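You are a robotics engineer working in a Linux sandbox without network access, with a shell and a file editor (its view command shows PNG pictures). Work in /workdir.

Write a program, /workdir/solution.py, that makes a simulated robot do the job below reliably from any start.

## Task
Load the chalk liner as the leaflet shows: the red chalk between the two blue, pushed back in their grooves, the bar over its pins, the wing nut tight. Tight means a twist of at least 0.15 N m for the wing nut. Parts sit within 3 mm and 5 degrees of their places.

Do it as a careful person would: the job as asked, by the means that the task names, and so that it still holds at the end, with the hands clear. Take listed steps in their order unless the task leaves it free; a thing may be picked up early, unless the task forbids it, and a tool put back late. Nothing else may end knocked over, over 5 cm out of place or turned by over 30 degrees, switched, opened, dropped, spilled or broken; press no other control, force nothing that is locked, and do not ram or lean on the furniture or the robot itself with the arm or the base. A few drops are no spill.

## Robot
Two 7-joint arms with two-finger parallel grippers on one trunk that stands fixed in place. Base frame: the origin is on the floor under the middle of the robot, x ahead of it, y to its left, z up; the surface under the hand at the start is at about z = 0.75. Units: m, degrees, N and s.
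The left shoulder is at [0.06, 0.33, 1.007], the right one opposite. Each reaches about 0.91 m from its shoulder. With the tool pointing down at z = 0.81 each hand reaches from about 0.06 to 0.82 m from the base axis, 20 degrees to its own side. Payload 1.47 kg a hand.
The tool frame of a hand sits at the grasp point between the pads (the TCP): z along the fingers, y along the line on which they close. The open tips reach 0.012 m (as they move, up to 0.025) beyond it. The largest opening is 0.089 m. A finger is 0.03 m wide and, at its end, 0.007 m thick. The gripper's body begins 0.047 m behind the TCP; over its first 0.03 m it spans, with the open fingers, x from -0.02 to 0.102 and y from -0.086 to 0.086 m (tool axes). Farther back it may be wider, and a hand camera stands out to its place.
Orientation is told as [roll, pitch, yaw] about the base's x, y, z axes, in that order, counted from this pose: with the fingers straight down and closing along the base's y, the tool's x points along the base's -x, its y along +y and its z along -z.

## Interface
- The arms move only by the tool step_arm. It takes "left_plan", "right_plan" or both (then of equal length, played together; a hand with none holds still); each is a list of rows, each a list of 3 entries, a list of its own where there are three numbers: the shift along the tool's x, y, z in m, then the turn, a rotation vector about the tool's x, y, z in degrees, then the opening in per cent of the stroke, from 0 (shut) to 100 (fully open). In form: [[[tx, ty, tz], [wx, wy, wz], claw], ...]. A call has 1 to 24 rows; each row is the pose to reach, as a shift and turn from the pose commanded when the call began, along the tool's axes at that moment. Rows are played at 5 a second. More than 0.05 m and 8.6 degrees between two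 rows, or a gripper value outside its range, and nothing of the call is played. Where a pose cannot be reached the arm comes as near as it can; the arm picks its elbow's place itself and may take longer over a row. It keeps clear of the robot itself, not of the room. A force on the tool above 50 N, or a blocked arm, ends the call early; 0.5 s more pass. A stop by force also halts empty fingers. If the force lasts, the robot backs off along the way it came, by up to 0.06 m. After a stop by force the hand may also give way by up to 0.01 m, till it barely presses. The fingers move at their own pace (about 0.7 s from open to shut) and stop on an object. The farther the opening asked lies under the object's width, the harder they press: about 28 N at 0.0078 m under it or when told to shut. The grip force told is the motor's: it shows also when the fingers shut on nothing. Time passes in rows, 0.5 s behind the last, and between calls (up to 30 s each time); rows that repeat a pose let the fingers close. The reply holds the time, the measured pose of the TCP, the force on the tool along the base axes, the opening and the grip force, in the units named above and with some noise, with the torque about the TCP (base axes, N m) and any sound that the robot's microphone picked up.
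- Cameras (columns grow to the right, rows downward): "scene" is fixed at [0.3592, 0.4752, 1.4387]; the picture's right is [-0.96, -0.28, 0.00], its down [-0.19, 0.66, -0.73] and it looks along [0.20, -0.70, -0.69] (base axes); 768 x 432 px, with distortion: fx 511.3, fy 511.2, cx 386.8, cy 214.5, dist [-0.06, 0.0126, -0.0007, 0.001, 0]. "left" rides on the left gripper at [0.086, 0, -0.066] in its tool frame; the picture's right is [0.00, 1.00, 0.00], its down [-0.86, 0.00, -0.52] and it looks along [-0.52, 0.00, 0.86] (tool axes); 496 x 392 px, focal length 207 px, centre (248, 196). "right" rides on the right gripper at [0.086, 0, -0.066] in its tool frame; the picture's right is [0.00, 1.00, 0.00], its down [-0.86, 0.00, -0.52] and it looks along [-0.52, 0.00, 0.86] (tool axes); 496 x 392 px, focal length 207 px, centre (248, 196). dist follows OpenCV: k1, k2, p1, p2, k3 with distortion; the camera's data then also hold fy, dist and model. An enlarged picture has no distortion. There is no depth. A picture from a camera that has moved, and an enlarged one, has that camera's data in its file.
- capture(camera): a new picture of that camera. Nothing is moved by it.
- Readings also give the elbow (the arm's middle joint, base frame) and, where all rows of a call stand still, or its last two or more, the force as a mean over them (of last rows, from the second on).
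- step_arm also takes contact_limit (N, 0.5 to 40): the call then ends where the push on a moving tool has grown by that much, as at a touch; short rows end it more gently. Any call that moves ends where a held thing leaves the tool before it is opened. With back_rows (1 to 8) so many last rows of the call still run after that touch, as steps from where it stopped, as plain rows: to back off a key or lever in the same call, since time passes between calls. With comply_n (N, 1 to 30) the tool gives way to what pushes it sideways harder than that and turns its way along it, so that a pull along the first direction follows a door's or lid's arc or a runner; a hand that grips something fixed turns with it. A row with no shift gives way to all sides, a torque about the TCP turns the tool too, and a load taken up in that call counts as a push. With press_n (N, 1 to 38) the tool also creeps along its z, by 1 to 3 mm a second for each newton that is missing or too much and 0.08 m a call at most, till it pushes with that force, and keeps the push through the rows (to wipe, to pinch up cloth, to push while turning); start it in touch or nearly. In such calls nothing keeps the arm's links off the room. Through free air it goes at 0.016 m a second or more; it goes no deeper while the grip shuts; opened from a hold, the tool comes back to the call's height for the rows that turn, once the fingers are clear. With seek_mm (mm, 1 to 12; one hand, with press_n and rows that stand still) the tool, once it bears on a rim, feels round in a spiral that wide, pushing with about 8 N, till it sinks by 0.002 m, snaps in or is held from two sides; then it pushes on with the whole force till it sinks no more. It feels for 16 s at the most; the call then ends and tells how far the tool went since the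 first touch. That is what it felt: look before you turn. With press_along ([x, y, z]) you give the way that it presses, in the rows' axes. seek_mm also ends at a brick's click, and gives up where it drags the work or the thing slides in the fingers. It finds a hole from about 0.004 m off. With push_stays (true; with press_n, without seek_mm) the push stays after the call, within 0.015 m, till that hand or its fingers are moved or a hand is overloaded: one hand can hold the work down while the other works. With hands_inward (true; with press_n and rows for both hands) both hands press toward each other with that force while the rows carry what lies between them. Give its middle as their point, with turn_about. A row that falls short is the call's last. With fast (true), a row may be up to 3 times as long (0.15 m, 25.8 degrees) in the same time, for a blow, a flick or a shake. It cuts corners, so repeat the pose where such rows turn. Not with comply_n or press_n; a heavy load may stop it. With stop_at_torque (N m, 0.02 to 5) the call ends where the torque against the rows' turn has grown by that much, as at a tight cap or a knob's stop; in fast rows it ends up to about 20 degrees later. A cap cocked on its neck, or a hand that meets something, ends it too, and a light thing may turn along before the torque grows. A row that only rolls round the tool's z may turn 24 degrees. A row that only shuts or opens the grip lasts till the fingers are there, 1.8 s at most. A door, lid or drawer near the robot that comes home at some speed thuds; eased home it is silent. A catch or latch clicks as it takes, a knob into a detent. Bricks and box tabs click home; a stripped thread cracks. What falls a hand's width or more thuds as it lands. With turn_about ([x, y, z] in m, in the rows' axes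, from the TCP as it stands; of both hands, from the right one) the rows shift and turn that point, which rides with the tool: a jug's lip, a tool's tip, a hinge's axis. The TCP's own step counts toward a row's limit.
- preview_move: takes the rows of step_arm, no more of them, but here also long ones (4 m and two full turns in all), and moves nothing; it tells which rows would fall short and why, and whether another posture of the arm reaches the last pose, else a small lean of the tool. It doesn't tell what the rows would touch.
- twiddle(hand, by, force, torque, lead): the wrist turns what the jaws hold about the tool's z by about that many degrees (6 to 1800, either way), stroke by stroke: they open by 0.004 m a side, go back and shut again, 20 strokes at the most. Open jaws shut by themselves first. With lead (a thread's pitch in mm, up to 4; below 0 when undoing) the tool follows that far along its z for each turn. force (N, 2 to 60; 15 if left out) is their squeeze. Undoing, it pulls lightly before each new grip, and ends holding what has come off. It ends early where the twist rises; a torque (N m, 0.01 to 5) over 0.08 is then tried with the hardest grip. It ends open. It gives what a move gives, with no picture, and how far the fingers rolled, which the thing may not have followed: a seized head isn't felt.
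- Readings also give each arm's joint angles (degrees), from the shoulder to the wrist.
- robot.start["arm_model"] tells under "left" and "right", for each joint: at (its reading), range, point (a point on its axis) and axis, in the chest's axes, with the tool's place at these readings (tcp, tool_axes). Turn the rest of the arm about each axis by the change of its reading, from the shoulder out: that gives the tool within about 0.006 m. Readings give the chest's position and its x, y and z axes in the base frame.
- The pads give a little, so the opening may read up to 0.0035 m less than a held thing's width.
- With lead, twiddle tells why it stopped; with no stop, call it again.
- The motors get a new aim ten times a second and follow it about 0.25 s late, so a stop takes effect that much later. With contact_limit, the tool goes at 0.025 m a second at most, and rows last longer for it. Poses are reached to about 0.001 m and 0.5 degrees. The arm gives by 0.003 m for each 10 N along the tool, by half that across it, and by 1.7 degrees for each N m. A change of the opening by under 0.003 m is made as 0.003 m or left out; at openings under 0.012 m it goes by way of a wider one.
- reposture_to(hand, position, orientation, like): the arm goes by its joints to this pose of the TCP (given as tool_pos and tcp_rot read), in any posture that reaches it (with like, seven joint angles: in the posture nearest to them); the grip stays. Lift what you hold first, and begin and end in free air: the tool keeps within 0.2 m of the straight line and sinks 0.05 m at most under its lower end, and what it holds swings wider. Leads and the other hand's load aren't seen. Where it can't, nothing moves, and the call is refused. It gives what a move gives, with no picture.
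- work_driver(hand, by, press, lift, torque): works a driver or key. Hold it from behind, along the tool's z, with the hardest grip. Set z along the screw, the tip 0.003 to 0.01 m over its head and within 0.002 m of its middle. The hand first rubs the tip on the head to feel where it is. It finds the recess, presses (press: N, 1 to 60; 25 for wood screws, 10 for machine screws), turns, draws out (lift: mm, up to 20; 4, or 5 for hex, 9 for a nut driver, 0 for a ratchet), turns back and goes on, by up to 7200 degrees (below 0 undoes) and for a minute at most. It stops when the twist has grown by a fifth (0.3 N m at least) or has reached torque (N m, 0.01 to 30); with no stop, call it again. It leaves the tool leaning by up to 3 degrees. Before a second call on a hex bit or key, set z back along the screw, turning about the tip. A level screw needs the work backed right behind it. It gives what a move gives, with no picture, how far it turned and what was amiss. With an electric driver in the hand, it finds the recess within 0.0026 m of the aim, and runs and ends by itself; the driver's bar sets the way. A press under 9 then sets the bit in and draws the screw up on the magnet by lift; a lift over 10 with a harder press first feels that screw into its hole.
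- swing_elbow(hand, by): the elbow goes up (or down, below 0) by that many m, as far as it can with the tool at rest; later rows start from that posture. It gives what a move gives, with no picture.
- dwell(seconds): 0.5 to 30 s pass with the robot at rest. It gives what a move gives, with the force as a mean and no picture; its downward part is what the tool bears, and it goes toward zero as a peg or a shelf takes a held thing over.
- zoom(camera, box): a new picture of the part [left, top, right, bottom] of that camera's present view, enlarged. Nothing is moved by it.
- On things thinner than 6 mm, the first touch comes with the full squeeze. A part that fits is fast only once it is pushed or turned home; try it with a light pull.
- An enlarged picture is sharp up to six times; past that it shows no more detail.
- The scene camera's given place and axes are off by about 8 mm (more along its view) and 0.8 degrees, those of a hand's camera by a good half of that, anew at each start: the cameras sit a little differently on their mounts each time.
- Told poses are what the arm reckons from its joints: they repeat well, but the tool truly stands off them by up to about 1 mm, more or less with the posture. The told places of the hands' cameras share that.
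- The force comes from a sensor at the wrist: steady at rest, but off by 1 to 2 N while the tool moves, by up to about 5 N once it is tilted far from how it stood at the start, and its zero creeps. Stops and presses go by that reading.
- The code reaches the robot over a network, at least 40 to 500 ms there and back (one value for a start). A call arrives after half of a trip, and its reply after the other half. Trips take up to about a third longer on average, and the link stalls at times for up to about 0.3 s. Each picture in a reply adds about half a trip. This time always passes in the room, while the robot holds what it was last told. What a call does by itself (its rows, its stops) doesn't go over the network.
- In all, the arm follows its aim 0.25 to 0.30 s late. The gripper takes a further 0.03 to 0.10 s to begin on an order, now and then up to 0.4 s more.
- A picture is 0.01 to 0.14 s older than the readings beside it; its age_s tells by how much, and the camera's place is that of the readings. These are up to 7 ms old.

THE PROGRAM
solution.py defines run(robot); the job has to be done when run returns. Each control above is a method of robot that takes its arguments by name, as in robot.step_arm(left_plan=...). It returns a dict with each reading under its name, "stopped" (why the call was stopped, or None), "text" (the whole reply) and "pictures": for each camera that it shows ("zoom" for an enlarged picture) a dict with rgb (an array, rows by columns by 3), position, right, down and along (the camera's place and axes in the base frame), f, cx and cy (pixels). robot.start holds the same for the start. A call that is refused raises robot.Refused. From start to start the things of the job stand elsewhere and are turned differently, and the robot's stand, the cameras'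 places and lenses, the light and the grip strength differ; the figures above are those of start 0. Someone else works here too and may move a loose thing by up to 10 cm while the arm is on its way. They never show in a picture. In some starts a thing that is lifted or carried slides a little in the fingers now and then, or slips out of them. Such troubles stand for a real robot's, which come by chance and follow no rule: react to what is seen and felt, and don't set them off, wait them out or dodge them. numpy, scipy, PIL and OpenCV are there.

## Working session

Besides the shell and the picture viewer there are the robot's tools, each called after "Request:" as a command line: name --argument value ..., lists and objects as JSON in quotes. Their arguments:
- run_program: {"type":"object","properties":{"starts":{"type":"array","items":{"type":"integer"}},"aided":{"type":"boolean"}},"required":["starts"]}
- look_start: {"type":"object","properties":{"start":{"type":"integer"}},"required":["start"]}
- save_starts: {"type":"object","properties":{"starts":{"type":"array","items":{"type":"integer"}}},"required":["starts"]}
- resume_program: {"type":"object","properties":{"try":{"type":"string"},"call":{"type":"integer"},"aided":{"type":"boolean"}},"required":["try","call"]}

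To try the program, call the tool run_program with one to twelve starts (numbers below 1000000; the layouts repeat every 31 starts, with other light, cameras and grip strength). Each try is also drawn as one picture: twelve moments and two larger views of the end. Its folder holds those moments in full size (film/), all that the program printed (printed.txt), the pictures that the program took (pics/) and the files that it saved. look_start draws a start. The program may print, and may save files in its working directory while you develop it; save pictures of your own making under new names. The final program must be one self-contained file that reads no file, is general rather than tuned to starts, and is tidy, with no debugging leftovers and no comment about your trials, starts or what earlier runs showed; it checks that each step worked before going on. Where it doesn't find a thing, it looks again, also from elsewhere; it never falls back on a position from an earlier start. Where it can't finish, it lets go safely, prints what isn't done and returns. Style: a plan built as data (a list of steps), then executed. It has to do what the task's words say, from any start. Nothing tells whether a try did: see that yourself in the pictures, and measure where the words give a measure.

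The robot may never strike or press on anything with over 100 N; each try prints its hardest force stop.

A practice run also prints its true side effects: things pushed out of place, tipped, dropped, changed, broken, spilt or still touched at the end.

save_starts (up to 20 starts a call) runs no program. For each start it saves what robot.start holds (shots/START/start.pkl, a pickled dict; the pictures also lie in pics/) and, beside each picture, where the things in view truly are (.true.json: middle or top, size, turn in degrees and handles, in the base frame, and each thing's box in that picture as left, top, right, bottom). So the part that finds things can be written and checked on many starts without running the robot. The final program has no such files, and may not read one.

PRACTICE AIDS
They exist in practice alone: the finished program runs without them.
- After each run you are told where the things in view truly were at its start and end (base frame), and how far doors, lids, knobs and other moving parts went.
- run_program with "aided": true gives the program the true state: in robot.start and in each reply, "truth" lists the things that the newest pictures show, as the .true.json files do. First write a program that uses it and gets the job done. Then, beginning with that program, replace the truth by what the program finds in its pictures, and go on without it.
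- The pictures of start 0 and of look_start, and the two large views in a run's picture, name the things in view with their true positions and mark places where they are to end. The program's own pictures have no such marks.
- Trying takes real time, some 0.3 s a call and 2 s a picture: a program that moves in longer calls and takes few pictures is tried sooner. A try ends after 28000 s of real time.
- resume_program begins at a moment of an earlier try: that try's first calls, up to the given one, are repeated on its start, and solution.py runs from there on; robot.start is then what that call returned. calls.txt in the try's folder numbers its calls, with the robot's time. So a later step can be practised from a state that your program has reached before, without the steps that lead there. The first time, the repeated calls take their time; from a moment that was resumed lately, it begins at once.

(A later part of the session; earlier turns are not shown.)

Request:
run_program --starts '[0,21,27]' --aided true

```text
start 0: the program ran to its end; ended at 269 s after 204 calls; force stops 0; side effects: none; picture: runs/016_start0/film.png
truly, at the start (base frame, m): blue chalk middle [0.576, -0.285, 0.775], turned -90.0 degrees; red chalk middle [0.531, -0.285, 0.775], turned -90.0 degrees; blue chalk middle [0.621, -0.285, 0.775], turned -90.0 degrees; clamp bar middle [0.57, 0.12, 0.774], turned 180.0 degrees; wing nut middle [0.665, 0.12, 0.771], turned -90.0 degrees; liner holder middle [0.575, -0.058, 0.781], turned 180.0 degrees; liner parts board middle [0.595, -0.08, 0.764], turned -90.0 degrees
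truly, at the end (base frame, m): blue chalk middle [0.541, -0.138, 0.778], turned 90.0 degrees; red chalk middle [0.575, -0.138, 0.778], turned 90.0 degrees; blue chalk middle [0.61, -0.138, 0.778], turned 90.0 degrees; wing nut middle [0.415, -0.015, 0.759], turned 57.0 degrees; liner holder middle [0.575, -0.058, 0.781], turned -180.0 degrees; liner parts board middle [0.595, -0.08, 0.764], turned -90.0 degrees; liner leaflet middle [0.821, -0.067, 0.883], turned -90.0 degrees; stationery drawer middle [0.364, 0.0, 0.637], slid to 0.0 (shut 0.0, open 0.27); index card middle [0.66, 0.32, 0.751], turned -87.0 degrees
truly, parts that move: stationery drawer slides from 0 (shut) to 270 (open) mm: 0 at the start, 0 to 0 on the way, 0 at the end; white-clipped folder cover turns from 0 (shut) to 182 (open) degrees: -0 at the start, -0 to -0 on the way, -0 at the end; manila folder cover turns from 0 (shut) to 182 (open) degrees: -0 at the start, -0 to -0 on the way, -0 at the end; navy folder cover turns from 0 (shut) to 182 (open) degrees: -0 at the start, -0 to -0 on the way, -0 at the end
0.6  -0.24] 0.2
[ 206.1]   see holder #40 True score 0.75 n 402 moved [-0.3 -0.1  0.1] at 575.0 -75.3 763.2 -0.2 0.0 -0.3
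[ 206.1]   see red chalk #40 True score 0.82 n 80 moved [ 0.  -0.1 -0. ] at 574.9 -137.9 778.2 0.0 0.0 -90.2
[ 206.1]   on_holder red chalk [ 0.16 -0.7  -0.27] 0.3
[ 206.1]   on_holder blue chalk [ 0.01 -0.47 -0.32] 0.3
[ 207.3]   see holder #41 True score 0.79 n 386 moved [ 0.2 -0.1  0. ] at 575.2 -75.3 763.2 -0.4 -0.1 -0.3
[ 207.3]   see blue chalk #41 True score 0.91 n 67 moved [ 0.1 -0.2 -0.2] at 610.0 -138.0 778.2 0.0 0.0 -89.5
[ 207.3]   on_holder blue chalk [ 0.07 -0.63 -0.49] 0.8
done: the chalks still right back
[ 207.3] == start_nut ()
[ 211.6]   confirm wing nut #42 True best 0.69 664.7 120.0 761.9 -0.0 -0.2 89.7
[ 211.6] pick wing nut left cost 0.00 tool [664.6 120.  796.3] z [ 0.  0. -1.] x [-0.01 -1.    0.  ] held -0.0 -0.0 34.4 0.0 179.9 0.0
[ 223.4]   see wing nut #43 True score 0.70 n 206 moved [0.4 0.5 0.2] at 665.0 120.5 762.1 -0.1 0.0 89.8
[ 227.0]   see wing nut #44 True score 0.66 n 187 moved [-0.  -0.6 -0.1] at 665.0 119.9 762.0 0.1 0.1 89.9
[ 230.0]   held #45 1.0 0.2 35.3 -1.9 179.6 -1.5 score ['0.56', '0.56'] w 2.9
  setback: the left hand falls short of its pose
[ 238.0] == make_safe ()
[ 240.1] put_down 414.6 -15.0 750.0 -0.2 -1.4 -124.4 tool z [-0. -0. -1.] x [ 0.55  0.84 -0.01] wrist_at -101
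[ 243.7]   held #46 -2.1 0.4 39.3 -1.9 179.3 -0.8 score ['0.48', '0.51'] w 2.9
[ 248.7] == ready_holder ()
  setback: the left hand falls short of its pose
[ 253.0] == make_safe ()
[ 253.0] == ready_holder ()
  setback: the left hand falls short of its pose
[ 255.7] == make_safe ()
[ 255.7] == ready_holder ()
  setback: the left hand falls short of its pose
[ 258.3] == make_safe ()
[ 258.3] == ready_holder ()
  setback: the left hand falls short of its pose
[ 261.0] == make_safe ()
[ 261.0] == ready_holder ()
  setback: the left hand falls short of its pose
[ 263.6] == make_safe ()
[ 263.6] == ready_holder ()
  setback: the left hand falls short of its pose
[ 266.2] == make_safe ()
[ 266.2] == hands_clear ()
  setback: the left hand falls short of its pose
NOT DONE: the holder found and clear; a blue chalk back in the far groove; the red chalk back in the middle groove; a blue chalk back in the near groove; the bar over its pins; the chalks still right back; the wing nut on its thread; the wing nut run down; the chalks right back before they are clamped; the wing nut tight; every part seen in its place; the hands clear

start 21: the program ran to its end; ended at 287 s after 215 calls; force stops 0; side effects: none; picture: runs/016_start21/film.png
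truly, at the start (base frame, m): blue chalk middle [0.726, -0.335, 0.775], turned -90.0 degrees; red chalk middle [0.681, -0.335, 0.775], turned -90.0 degrees; blue chalk middle [0.771, -0.335, 0.775], turned -90.0 degrees; clamp bar middle [0.72, 0.07, 0.774], turned 180.0 degrees; wing nut middle [0.815, 0.07, 0.771], turned -90.0 degrees
truly, at the end (base frame, m): blue chalk middle [0.689, -0.187, 0.778], turned 89.0 degrees; red chalk middle [0.723, -0.188, 0.778], turned 89.0 degrees; blue chalk middle [0.758, -0.188, 0.778], turned 89.0 degrees; clamp bar middle [0.724, -0.147, 0.787], turned 180.0 degrees; wing nut middle [0.815, 0.07, 0.771], turned -90.0 degrees; liner holder middle [0.725, -0.107, 0.781], turned 179.0 degrees; liner parts board middle [0.745, -0.13, 0.764], turned -90.0 degrees; liner leaflet middle [0.977, -0.122, 0.883], turned -93.0 degrees; stationery drawer middle [0.514, -0.05, 0.637], slid to 0.0 (shut 0.0, open 0.27); white-clipped folder middle [0.895, -0.595, 0.763], turned -98.0 degrees
truly, parts that move: stationery drawer slides from 0 (shut) to 270 (open) mm: 0 at the start, 0 to 0 on the way, 0 at the end; white-clipped folder cover turns from 0 (shut) to 182 (open) degrees: -0 at the start, -0 to -0 on the way, -0 at the end; manila folder cover turns from 0 (shut) to 182 (open) degrees: -0 at the start, -0 to -0 on the way, -0 at the end; navy folder cover turns from 0 (shut) to 182 (open) degrees: -0 at the start, -0 to -0 on the way, -0 at the end
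.9 -125.1 763.5 -0.2 0.1 -0.2
[ 277.3]   held #53 0.1 -0.2 24.4 179.9 -0.5 0.8 score ['0.80', '0.80'] w 44.7
[ 282.0]   lower ended 1.4 above
[ 284.3]   on_holder bar [0. 0. 0.] 0.0
[ 285.7]   see holder #54 True score 0.73 n 371 moved [-0.4  0.3 -0.1] at 723.5 -124.8 763.3 -0.3 0.2 -0.2
[ 285.7]   see bar #54 True score 0.74 n 192 moved [-0.1  0.3  0.1] at 723.3 -146.8 787.6 0.0 -0.1 -0.1
[ 285.7]   on_holder bar [-0.13  0.31  0.12] 0.4
done: the bar over its pins
[ 285.7] == check_chalks ()
[ 285.7]   on_holder blue chalk [-0.07 -1.07 -0.22] 0.1
[ 287.2]   see holder #55 True score 0.73 n 359 moved [ 0.7  0.3 -0. ] at 724.2 -124.5 763.3 -0.2 0.1 -0.2
[ 287.2]   see blue chalk #55 True score 0.84 n 67 moved [ 0.1 -0.4 -0.1] at 689.0 -187.8 778.3 -0.0 -0.0 -90.8
[ 287.2]   on_holder blue chalk [-0.01 -1.43 -0.29] 0.6
Traceback (most recent call last):
  File "solution.py", line 1729, in run
    try: _run(robot)
         ~~~~^^^^^^^
  File "solution.py", line 1653, in run
    if attempt(step.action, cell, *step.arguments):
       ~~~~~~~^^^^^^^^^^^^^^^^^^^^^^^^^^^^^^^^^^^^
  File "solution.py", line 1725, in attempt
    say('==',action.__name__,a[1:]); return _at(action,*a)
                                            ~~~^^^^^^^^^^^
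  File "solution.py", line 1641, in attempt
    action(*arguments)
    ~~~~~~^^^^^^^^^^^^
  File "solution.py", line 1456, in check_chalks
    if not chalk_is_in(cell, groove):
           ~~~~~~~~~~~^^^^^^^^^^^^^^
  File "solution.py", line 1394, in chalk_is_in
    push_back(cell, chalk, seat, -along)
    ~~~~~~~~~^^^^^^^^^^^^^^^^^^^^^^^^^^^
TypeError: push_back() takes 3 positional arguments but 4 were given
Traceback (most recent call last):
  File "solution.py", line 1729, in run
    try: _run(robot)
         ~~~~^^^^^^^
  File "solution.py", line 1653, in run
    if attempt(step.action, cell, *step.arguments):
       ~~~~~~~^^^^^^^^^^^^^^^^^^^^^^^^^^^^^^^^^^^^
  File "solution.py", line 1725, in attempt
    say('==',action.__name__,a[1:]); return _at(action,*a)
                                            ~~~^^^^^^^^^^^
  File "solution.py", line 1641, in attempt
    action(*arguments)
    ~~~~~~^^^^^^^^^^^^
  File "solution.py", line 1456, in check_chalks
    if not chalk_is_in(cell, groove):
           ~~~~~~~~~~~^^^^^^^^^^^^^^
  File "solution.py", line 1394, in chalk_is_in
    push_back(cell, chalk, seat, -along)
    ~~~~~~~~~^^^^^^^^^^^^^^^^^^^^^^^^^^^
TypeError: push_back() takes 3 positional arguments but 4 were given

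start 27: the program ran to its end; ended at 424 s after 300 calls; force stops 0; side effects: none; picture: runs/016_start27/film.png
truly, at the start (base frame, m): blue chalk middle [0.576, -0.235, 0.775], turned -90.0 degrees; red chalk middle [0.531, -0.235, 0.775], turned -90.0 degrees; blue chalk middle [0.621, -0.235, 0.775], turned -90.0 degrees; clamp bar middle [0.57, 0.17, 0.774], turned 180.0 degrees; wing nut middle [0.658, 0.177, 0.768], turned -70.0 degrees; liner holder middle [0.575, -0.008, 0.781], turned 180.0 degrees; liner parts board middle [0.595, -0.03, 0.764], turned -90.0 degrees
truly, at the end (base frame, m): blue chalk middle [0.539, -0.087, 0.778], turned 90.0 degrees; red chalk middle [0.575, -0.087, 0.778], turned 90.0 degrees; blue chalk middle [0.61, -0.087, 0.778], turned 90.0 degrees; clamp bar middle [0.575, -0.047, 0.787], turned -180.0 degrees; wing nut middle [0.409, 0.033, 0.756], turned -5.0 degrees; liner holder middle [0.575, -0.007, 0.781], turned -180.0 degrees; liner parts board middle [0.595, -0.03, 0.764], turned -90.0 degrees; liner leaflet middle [0.817, -0.034, 0.883], turned -90.0 degrees; stationery drawer middle [0.364, 0.05, 0.637], slid to 0.0 (shut 0.0, open 0.27); index card middle [0.66, 0.37, 0.751], turned -87.0 degrees; pay envelope middle [1.018, 0.052, 0.804], turned 2.0 degrees; document envelope middle [0.994, -0.234, 0.935], turned -88.0 degrees; card box middle [1.018, 0.05, 0.792], turned -87.0 degrees; manila folder cover middle [0.726, -0.52, 0.759], turned to -0.0 degrees (shut 0.0, open 182.0)
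truly, parts that move: manila folder cover turns from 0 (shut) to 182 (open) degrees: -0 at the start, -0 to -0 on the way, -0 at the end; stationery drawer slides from 0 (shut) to 270 (open) mm: 0 at the start, 0 to 0 on the way, 0 at the end; white-clipped folder cover turns from 0 (shut) to 182 (open) degrees: -0 at the start, -0 to -0 on the way, -0 at the end; navy folder cover turns from 0 (shut) to 182 (open) degrees: -0 at the start, -0 to -0 on the way, -0 at the end
   0.03 -0.02]
  setback: the fingers did not shut on the wing nut
[ 380.6] == make_safe ()
[ 382.2] == ready_holder ()
[ 385.9]   confirm holder #74 True best 0.80 574.9 -24.4 763.1 -0.2 0.0 0.4
[ 385.9]   on_holder bar [ 0.11 -0.32  0.17] 0.1
[ 388.3]   see holder #75 True score 0.79 n 379 moved [-0.4  0.   0.1] at 574.5 -24.3 763.2 -0.3 0.3 0.5
[ 388.3]   see bar #75 True score 0.81 n 245 moved [ 0.1 -0.  -0.1] at 575.1 -47.0 787.4 0.0 0.2 0.5
[ 388.3]   on_holder bar [ 0.23 -0.34  0.12] 0.4
done: the holder found and clear
[ 388.3] == seat_chalk (2,)
[ 388.3]   on_holder blue chalk [-0.05 -0.79 -0.13] 0.3
  setback: the left hand falls short of its pose
[ 392.0] == make_safe ()
[ 392.0] == ready_holder ()
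[ 394.0]   confirm holder #76 True best 0.75 574.4 -24.6 762.9 -0.2 0.1 0.4
[ 394.0]   on_holder bar [ 0.23 -0.34  0.12] 0.4
  setback: the left hand falls short of its pose
[ 397.4] == make_safe ()
[ 397.4] == ready_holder ()
[ 399.1]   confirm holder #77 True best 0.74 574.5 -24.8 762.8 -0.0 -0.1 0.3
[ 399.1]   on_holder bar [ 0.23 -0.34  0.12] 0.4
  setback: the left hand falls short of its pose
[ 402.4] == make_safe ()
[ 402.4] == ready_holder ()
[ 404.6]   confirm holder #78 True best 0.73 574.8 -24.7 762.7 0.1 -0.3 0.4
[ 404.6]   on_holder bar [ 0.23 -0.34  0.12] 0.4
  setback: the left hand falls short of its pose
[ 407.9] == make_safe ()
[ 407.9] == ready_holder ()
[ 408.9]   confirm holder #79 True best 0.73 574.6 -24.8 762.8 0.0 -0.3 0.3
[ 408.9]   on_holder bar [ 0.23 -0.34  0.12] 0.4
  setback: the left hand falls short of its pose
[ 412.1] == make_safe ()
[ 412.1] == ready_holder ()
[ 413.1]   confirm holder #80 True best 0.73 575.0 -24.7 762.8 0.0 -0.3 0.4
[ 413.1]   on_holder bar [ 0.23 -0.34  0.12] 0.4
  setback: the left hand falls short of its pose
[ 416.4] == make_safe ()
[ 416.4] == ready_holder ()
[ 417.4]   confirm holder #81 True best 0.73 574.7 -24.8 762.8 0.0 -0.2 0.3
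[ 417.4]   on_holder bar [ 0.23 -0.34  0.12] 0.4
  setback: the left hand falls short of its pose
[ 420.7] == make_safe ()
[ 420.7] == hands_clear ()
  setback: the left hand falls short of its pose
NOT DONE: the holder found and clear; a blue chalk back in the far groove; the red chalk back in the middle groove; a blue chalk back in the near groove; the bar over its pins; the chalks still right back; the wing nut on its thread; the wing nut run down; the chalks right back before they are clamped; the wing nut tight; every part seen in its place; the hands clear
```

```bash
cd /workdir; tail -22 runs/016_start0/calls.txt | cut -c1-220; echo; grep -n "start_nut" -A45 runs/016_start27/printed.txt | cut -c1-200 | head -70; grep -c setback runs/016_*/printed.txt
```

```text
183 249.6 s step_arm
184 251.3 s step_arm
185 252.1 s step_arm
186 253.0 s step_arm
187 253.9 s step_arm
188 254.8 s step_arm
189 255.7 s step_arm
190 256.6 s step_arm
191 257.4 s step_arm
192 258.3 s step_arm
193 259.2 s step_arm
194 260.1 s step_arm
195 261.0 s step_arm
196 261.9 s step_arm
197 262.7 s step_arm
198 263.6 s step_arm
199 264.5 s step_arm
200 265.4 s step_arm
201 266.2 s step_arm
202 267.1 s step_arm
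203 268.0 s step_arm
204 268.9 s step_arm

125:[ 275.2] == start_nut ()
126-[ 285.0]   confirm wing nut #52 True best 0.72 666.9 179.0 768.5 77.4 -54.8 -54.8
127-[ 285.0] pick wing nut left cost 1.58 tool [651.3 173.5 788.3] z [ 0.  0. -1.] x [-0.94 -0.33  0.  ] held -16.5 -0.0 19.8 -69.2 69.2 -69.3
128-[ 289.1]   see wing nut #53 True score 0.68 n 199 moved [-0.3  0.1 -0.1] at 666.6 179.1 768.4 87.4 -44.0 -65.9
129-[ 292.2]   see wing nut #54 True score 0.71 n 198 moved [ 0.3  0.  -0. ] at 666.9 179.2 768.3 87.6 -43.5 -65.4
130-  setback: the fingers did not shut on the wing nut
131-[ 295.6] == make_safe ()
132-[ 297.2] == ready_holder ()
133-[ 300.5]   confirm holder #55 True best 0.74 575.1 -24.7 763.1 -0.0 -0.2 0.3
134-[ 300.5]   on_holder bar [ 0.18 -0.46 -0.03] 0.3
135-[ 302.4]   see holder #56 True score 0.74 n 409 moved [-0.4  0.5 -0.1] at 574.7 -24.3 763.0 -0.0 -0.3 0.2
136-[ 302.4]   see bar #56 True score 0.88 n 245 moved [-0.1  0.2  0.1] at 574.8 -47.0 787.1 0.1 -0.1 0.6
137-[ 302.4]   on_holder bar [ 0.11 -0.25  0.06] 0.5
138-done: the holder found and clear
139-[ 302.4] == seat_chalk (2,)
140-[ 302.4]   on_holder blue chalk [ 0.08 -0.61 -0.35] 0.5
141-[ 304.4]   see holder #57 True score 0.78 n 380 moved [0.5 0.3 0.1] at 575.2 -24.0 763.1 -0.1 -0.3 0.3
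142-[ 304.4]   see blue chalk #57 True score 0.74 n 84 moved [ 0.2 -0.1 -0. ] at 610.6 -86.5 778.0 0.0 0.0 -89.5
143-[ 304.4]   on_holder blue chalk [ 0.26 -0.67 -0.37] 0.3
144-done: a blue chalk back in the far groove
145-[ 304.4] == seat_chalk (1,)
146-[ 304.4]   on_holder red chalk [ 0.22 -0.05 -0.29] 0.3
147-[ 306.2]   see holder #58 True score 0.79 n 386 moved [-0.3 -0.1 -0.1] at 574.9 -24.1 763.0 -0.0 -0.0 0.4
148-[ 306.2]   see red chalk #58 True score 0.81 n 83 moved [-0.3 -0.1  0.3] at 575.2 -86.3 777.9 0.0 0.0 -89.4
149-[ 306.2]   on_holder red chalk [-0.09 -0.16 -0.02] 0.2
150-done: the red chalk back in the middle groove
151-[ 306.2] == seat_chalk (0,)
152-[ 306.2]   on_holder blue chalk [-0.52 -1.13 -0.1 ] 0.3
153-[ 308.1]   see holder #59 True score 0.82 n 423 moved [-0.2 -0.1  0.1] at 574.7 -24.2 763.0 -0.2 0.2 0.5
154-[ 308.1]   see blue chalk #59 True score 0.73 n 77 moved [-0.6  0.2 -0.2] at 539.2 -87.4 778.0 0.0 0.0 -88.8
155-[ 308.1]   on_holder blue chalk [-1.14 -0.96 -0.3 ] 0.7
156-done: a blue chalk back in the near groove
157-[ 308.1] == seat_bar ()
158-[ 308.1]   on_holder bar [ 0.11 -0.25  0.06] 0.5
159-[ 309.9]   see holder #60 True score 0.80 n 473 moved [-0.1  0.1  0.1] at 574.5 -24.1 763.1 -0.1 0.3 0.5
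160-[ 309.9]   see bar #60 True score 0.84 n 245 moved [-0.  -0.1  0.1] at 575.0 -46.8 787.3 -0.1 0.3 0.6
161-[ 309.9]   on_holder bar [ 0.11 -0.32  0.17] 0.1
162-done: the bar over its pins
163-[ 309.9] == check_chalks ()
164-[ 309.9]   on_holder blue chalk [-1.14 -0.96 -0.3 ] 0.7
165-[ 311.9]   see holder #61 True score 0.79 n 453 moved [0.2 0.1 0.1] at 574.8 -24.0 763.2 -0.1 0.3 0.4
166-[ 311.9]   see blue chalk #61 True score 0.79 n 76 moved [0.6 0.  0. ] at 539.8 -87.2 778.3 0.0 0.0 -90.1
167-[ 311.9]   on_holder blue chalk [-0.53 -0.96 -0.26] 0.6
168-[ 311.9]   on_holder red chalk [-0.09 -0.16 -0.02] 0.2
169-[ 313.7]   see holder #62 True score 0.78 n 368 moved [-0.5 -0.2 -0.2] at 574.3 -24.2 763.1 -0.2 0.2 0.5
170-[ 313.7]   see red chalk #62 True score 0.79 n 80 moved [-0.2  0.1 -0.2] at 574.6 -86.2 778.0 0.0 0.0 -89.2
--
177:[ 315.5] == start_nut ()
178-[ 318.4]   confirm wing nut #64 True best 0.75 661.3 180.6 771.8 104.7 -68.4 -40.3
179-[ 318.4] pick wing nut left cost 2.12 tool [643.3 172.9 787.6] z [ 0.  0. -1.] x [-0.92 -0.39  0.  ] held -19.6 -0.0 15.8 -46.5 46.5 -81.0
180-[ 333.8]   see wing nut #65 True score 0.71 n 183 moved [ 0.4 -0.4  0. ] at 661.7 180.1 771.8 105.1 -67.5 -39.7
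181-[ 338.0]   see wing nut #66 True score 0.71 n 187 moved [-0.1 -0.1  0. ] at 661.6 180.0 771.8 104.9 -68.1 -40.0
182-[ 341.8]   held #67 -19.4 -0.4 16.7 -49.0 48.7 -79.1 score ['0.71', '0.71'] w 34.7
183-[ 341.8] put_down 414.5 43.4 756.5 90.0 0.2 0.2 tool z [-0.   -0.45 -0.89] x [ 0.02 -0.89  0.45] wrist_at 49
184-[ 347.6]   held #68 -19.5 -0.4 16.8 -49.5 49.0 -78.8 score ['0.65', '0.65'] w 34.7
185-[ 350.9] STOP left stopped in row 9 (left hand): the force on the tool changed by as much as was asked; the commanded pose now li at [414.8  33.3 779.2] F [0.2 0.5 1.2] M [-0.01  0.02 -0.01]
186-[ 357.2]   confirm wing nut #69 False best 0.56 414.8 43.1 755.4 89.5 0.1 0.5
187-[ 364.8]   confirm wing nut #71 True best 0.64 412.2 43.0 754.2 90.1 -12.0 13.4
188-[ 364.8] pick wing nut left cost 1.98 tool [412.5  26.5 775.2] z [ 0.  0. -1.] x [ 0.01 -1.    0.  ] held -16.5 0.0 21.0 -68.8 68.8 -69.6
189-[ 372.7]   see wing nut #72 True score 0.63 n 199 moved [0.5 1.7 0.1] at 412.7 44.6 754.3 90.1 -12.9 12.5
190-[ 376.7]   see wing nut #73 True score 0.63 n 198 moved [-0.   0.6  0.1] at 412.7 45.2 754.4 90.3 -12.6 12.5
191-[ 379.1] STOP left stopped in row 1 (left hand): the held thing left the tool; the commanded pose is now the measured one at [414.   27.1 778.2] F [0.03 0.49 4.56] M [ 0.    0.03 -0.02]
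192-  setback: the fingers did not shut on the wing nut
193-[ 380.6] == make_safe ()
194-[ 382.2] == ready_holder ()
195-[ 385.9]   confirm holder #74 True best 0.80 574.9 -24.4 763.1 -0.2 0.0 0.4
196-[ 385.9]   on_holder bar [ 0.11 -0.32  0.17] 0.1
197-[ 388.3]   see holder #75 True score 0.79 n 379 moved [-0.4  0.   0.1] at 574.5 -24.3 763.2 -0.3 0.3 0.5
198-[ 388.3]   see bar #75 True score 0.81 n 245 moved [ 0.1 -0.  -0.1] at 575.1 -47.0 787.4 0.0 0.2 0.5
199-[ 388.3]   on_holder bar [ 0.23 -0.34  0.12] 0.4
runs/016_start0/printed.txt:8
runs/016_start21/printed.txt:1
runs/016_start27/printed.txt:11
```

View /workdir/runs/016_start27/film.png

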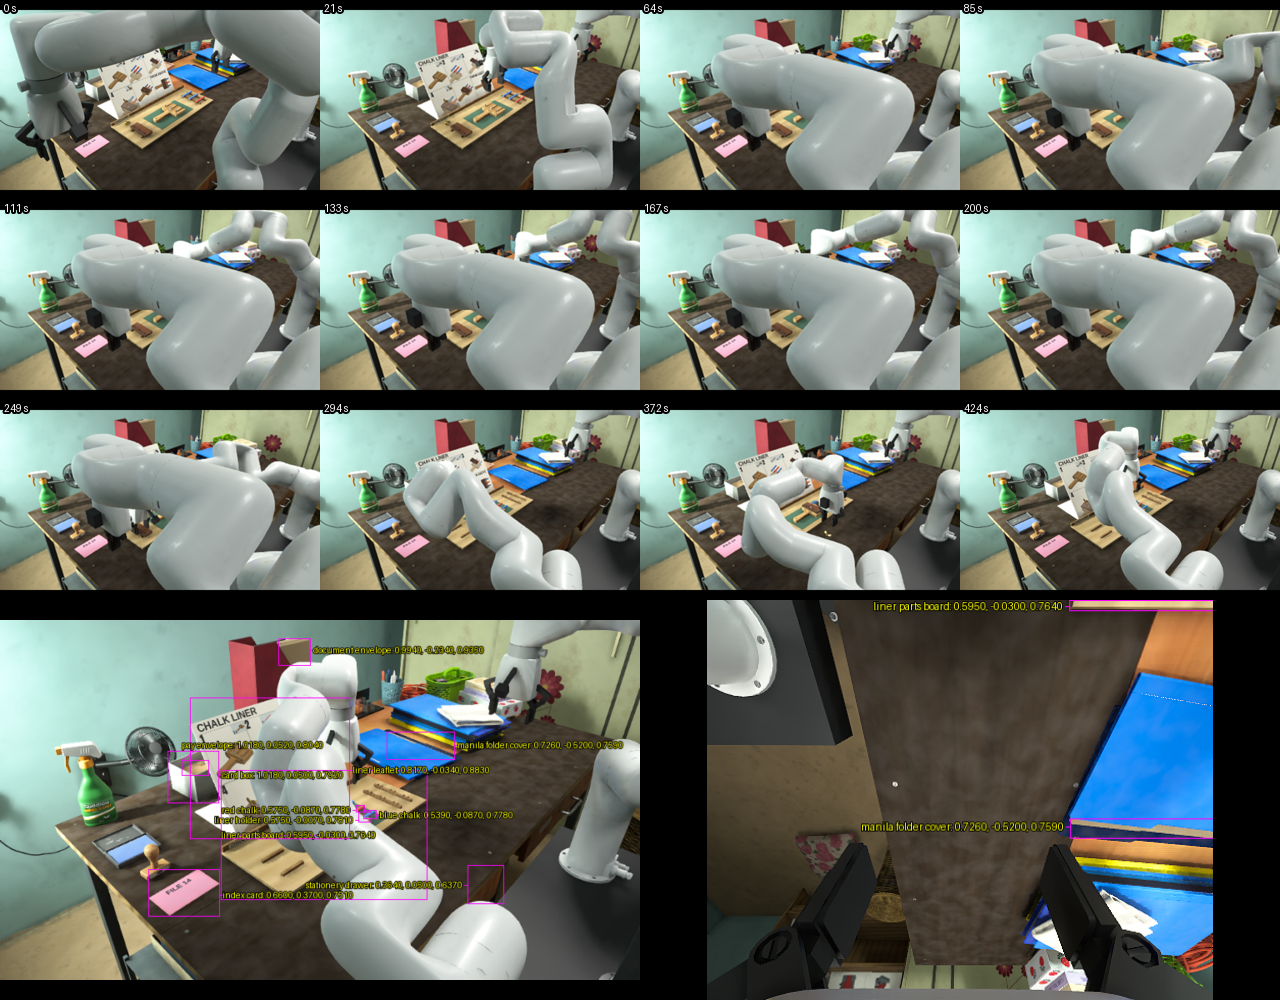

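```bash
cd /workdir; ls; ls dev dev/src runs; wc -l dev/src/*.py; cat dev/build.sh; cat dev/hooks.py
```

```text
dev
pics
runs
shots
solution.py
start0
tools_sum.py
dev:
base.py
build.sh
collect.py
ed.py
hooks.py
lib.py
m_l.npy
m_r.npy
mont.py
mot0.py
orth.py
show.py
src
t_cal.py
t_find.py
t_hold.py
t_nut.py
t_nut2.py
t_ov.py
t_ov2.py
tri.py
tri2.py
vis0.py

dev/src:
a_geom.py
b_hand.py
c_view.py
d_parts.py
e_cell.py
f_handle.py
g_steps.py
z_plan.py

runs:
003_start0
004_start0
005_start0
006_start0
007_start0
008_start0
009_start0
010_start0
011_start0
012_start0
013_start27
013_start6
013_start9
014_start0
014_start14
014_start21
015_start0
015_start21
016_start0
016_start21
016_start27
  284 dev/src/a_geom.py
  144 dev/src/b_hand.py
  257 dev/src/c_view.py
  153 dev/src/d_parts.py
  217 dev/src/e_cell.py
  180 dev/src/f_handle.py
  375 dev/src/g_steps.py
   53 dev/src/z_plan.py
 1663 total
#!/bin/bash
cd /workdir
if [ "$1" = final ]; then cat dev/src/*.py > solution.py; else cat dev/src/*.py dev/hooks.py $1 > solution.py; fi
python3 -c "import solution" && wc -l solution.py


# ======== development hooks ========
import pickle, time, traceback
LOG=[]; NOW=[0.0]; TRUTH=[None]; CELL=[None]
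def _p6(p): return ' '.join('%.1f'%v for v in np.r_[p[:3,3]*1000,rotvec(p)])
def say(*a): print('[%6.1f]'%NOW[0],*a,flush=True)
_read=Hand.read
def read(self,reply):
    _read(self,reply); NOW[0]=reply.get('time',NOW[0])
    if self.stopped: say('STOP',self.side,self.stopped[:110],'at',(self.place*1000).round(1),'F',self.force,'M',self.moment)
Hand.read=read
_view=Hand._view
def view_(self,pic):
    v=_view(self,pic); v.n=len(LOG)
    c=CELL[0]
    LOG.append(dict(t=NOW[0],side=self.side,mount=self.mount,w=self.opening,pic={**{k:pic[k] for k in pic if k!='rgb'},'jpg':cv2.imencode('.jpg',pic['rgb'],[1,96])[1]},fits=[],
        board=c.board,parts=[p.pose for p in c.parts]))
    return v
Hand._view=view_
_cinit=Cell.__init__
def cinit(self,robot): _cinit(self,robot); CELL[0]=self
Cell.__init__=cinit
_NAMES={id(HOLDER):'HOLDER',id(CHALK):'CHALK',id(BAR):'BAR',id(NUT):'NUT',id(MAT):'MAT'}
_fit=fit
def fit(views,shape,pose,slack,*a,**k):
    f=_fit(views,shape,pose,slack,*a,**k)
    if len(views)==1 and hasattr(views[0],'n'): LOG[views[0].n]['fits'].append((_NAMES[id(shape)],pose,tuple(slack),f.pose,f.score,f.count))
    return f
_st=Cell.still_there
def st(self,part,view,*a):
    old=part.pose; r=_st(self,part,view,*a); fs=LOG[view.n]['fits'][-1]
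    say('  see',part.name,'#%d'%view.n,r,'score %.2f n %d'%fs[4:6],'moved',((part.pose-old)[:3,3]*1000).round(1),'at',_p6(part.pose)); return r
Cell.still_there=st
_cf=Cell.confirm
def cf(self,part):
    r=_cf(self,part); say('  confirm',part.name,'#%d'%(len(LOG)-1),r,'best %.2f'%max([f[4] for f in LOG[-1]['fits']] or [0]),_p6(part.pose)); return r
Cell.confirm=cf
_cl=check_load
def check_load(cell,view=None):
    _cl(cell,view); say('  held #%d'%(len(LOG)-1),_p6(cell.load.held),'score',['%.2f'%f[4] for f in LOG[-1]['fits'][-2:]],'w %.1f'%(cell.load.hand.opening*1000))
_pick=pick
def pick(cell,part,hand,grip):
    say('pick',part.name,hand.side,'cost %.2f'%grip.cost,'tool',(grip.tool[:3,3]*1000).round(1),'z',grip.tool[:3,2].round(2),'x',grip.tool[:3,0].round(2),'held',_p6(grip.held)); _pick(cell,part,hand,grip)
_pd=put_down
def put_down(cell,goal):
    t=goal@inv(cell.load.held); say('put_down',_p6(goal),'tool z',t[:3,2].round(2),'x',t[:3,0].round(2),'wrist_at %.0f'%cell.load.hand.wrist_at(t)); _pd(cell,goal)
_dr=drag
def drag(cell,part): say('drag',part.name); _dr(cell,part)
_oh=on_holder
def on_holder(cell,part,seat):
    r=_oh(cell,part,seat)
    if norm(r[0])<0.03: say('  on_holder',part.name,(r[0]*1000).round(2),'%.1f'%r[1])
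    return r
_lo=lower
def lower(*a):
    r=_lo(*a); say('  lower ended %.1f above'%(r*1000)); return r
_pb=push_back
def push_back(cell,chalk,short): say('push_back',chalk.name,short); _pb(cell,chalk,short)
_at=attempt
def attempt(action,*a):
    say('==',action.__name__,a[1:]); return _at(action,*a)
_run=run
def run(robot):
    np.set_printoptions(suppress=True,linewidth=200)
    try: _run(robot)
    except Exception: traceback.print_exc(); print(traceback.format_exc())
    finally: pickle.dump(LOG,open('log.pkl','wb'))
```

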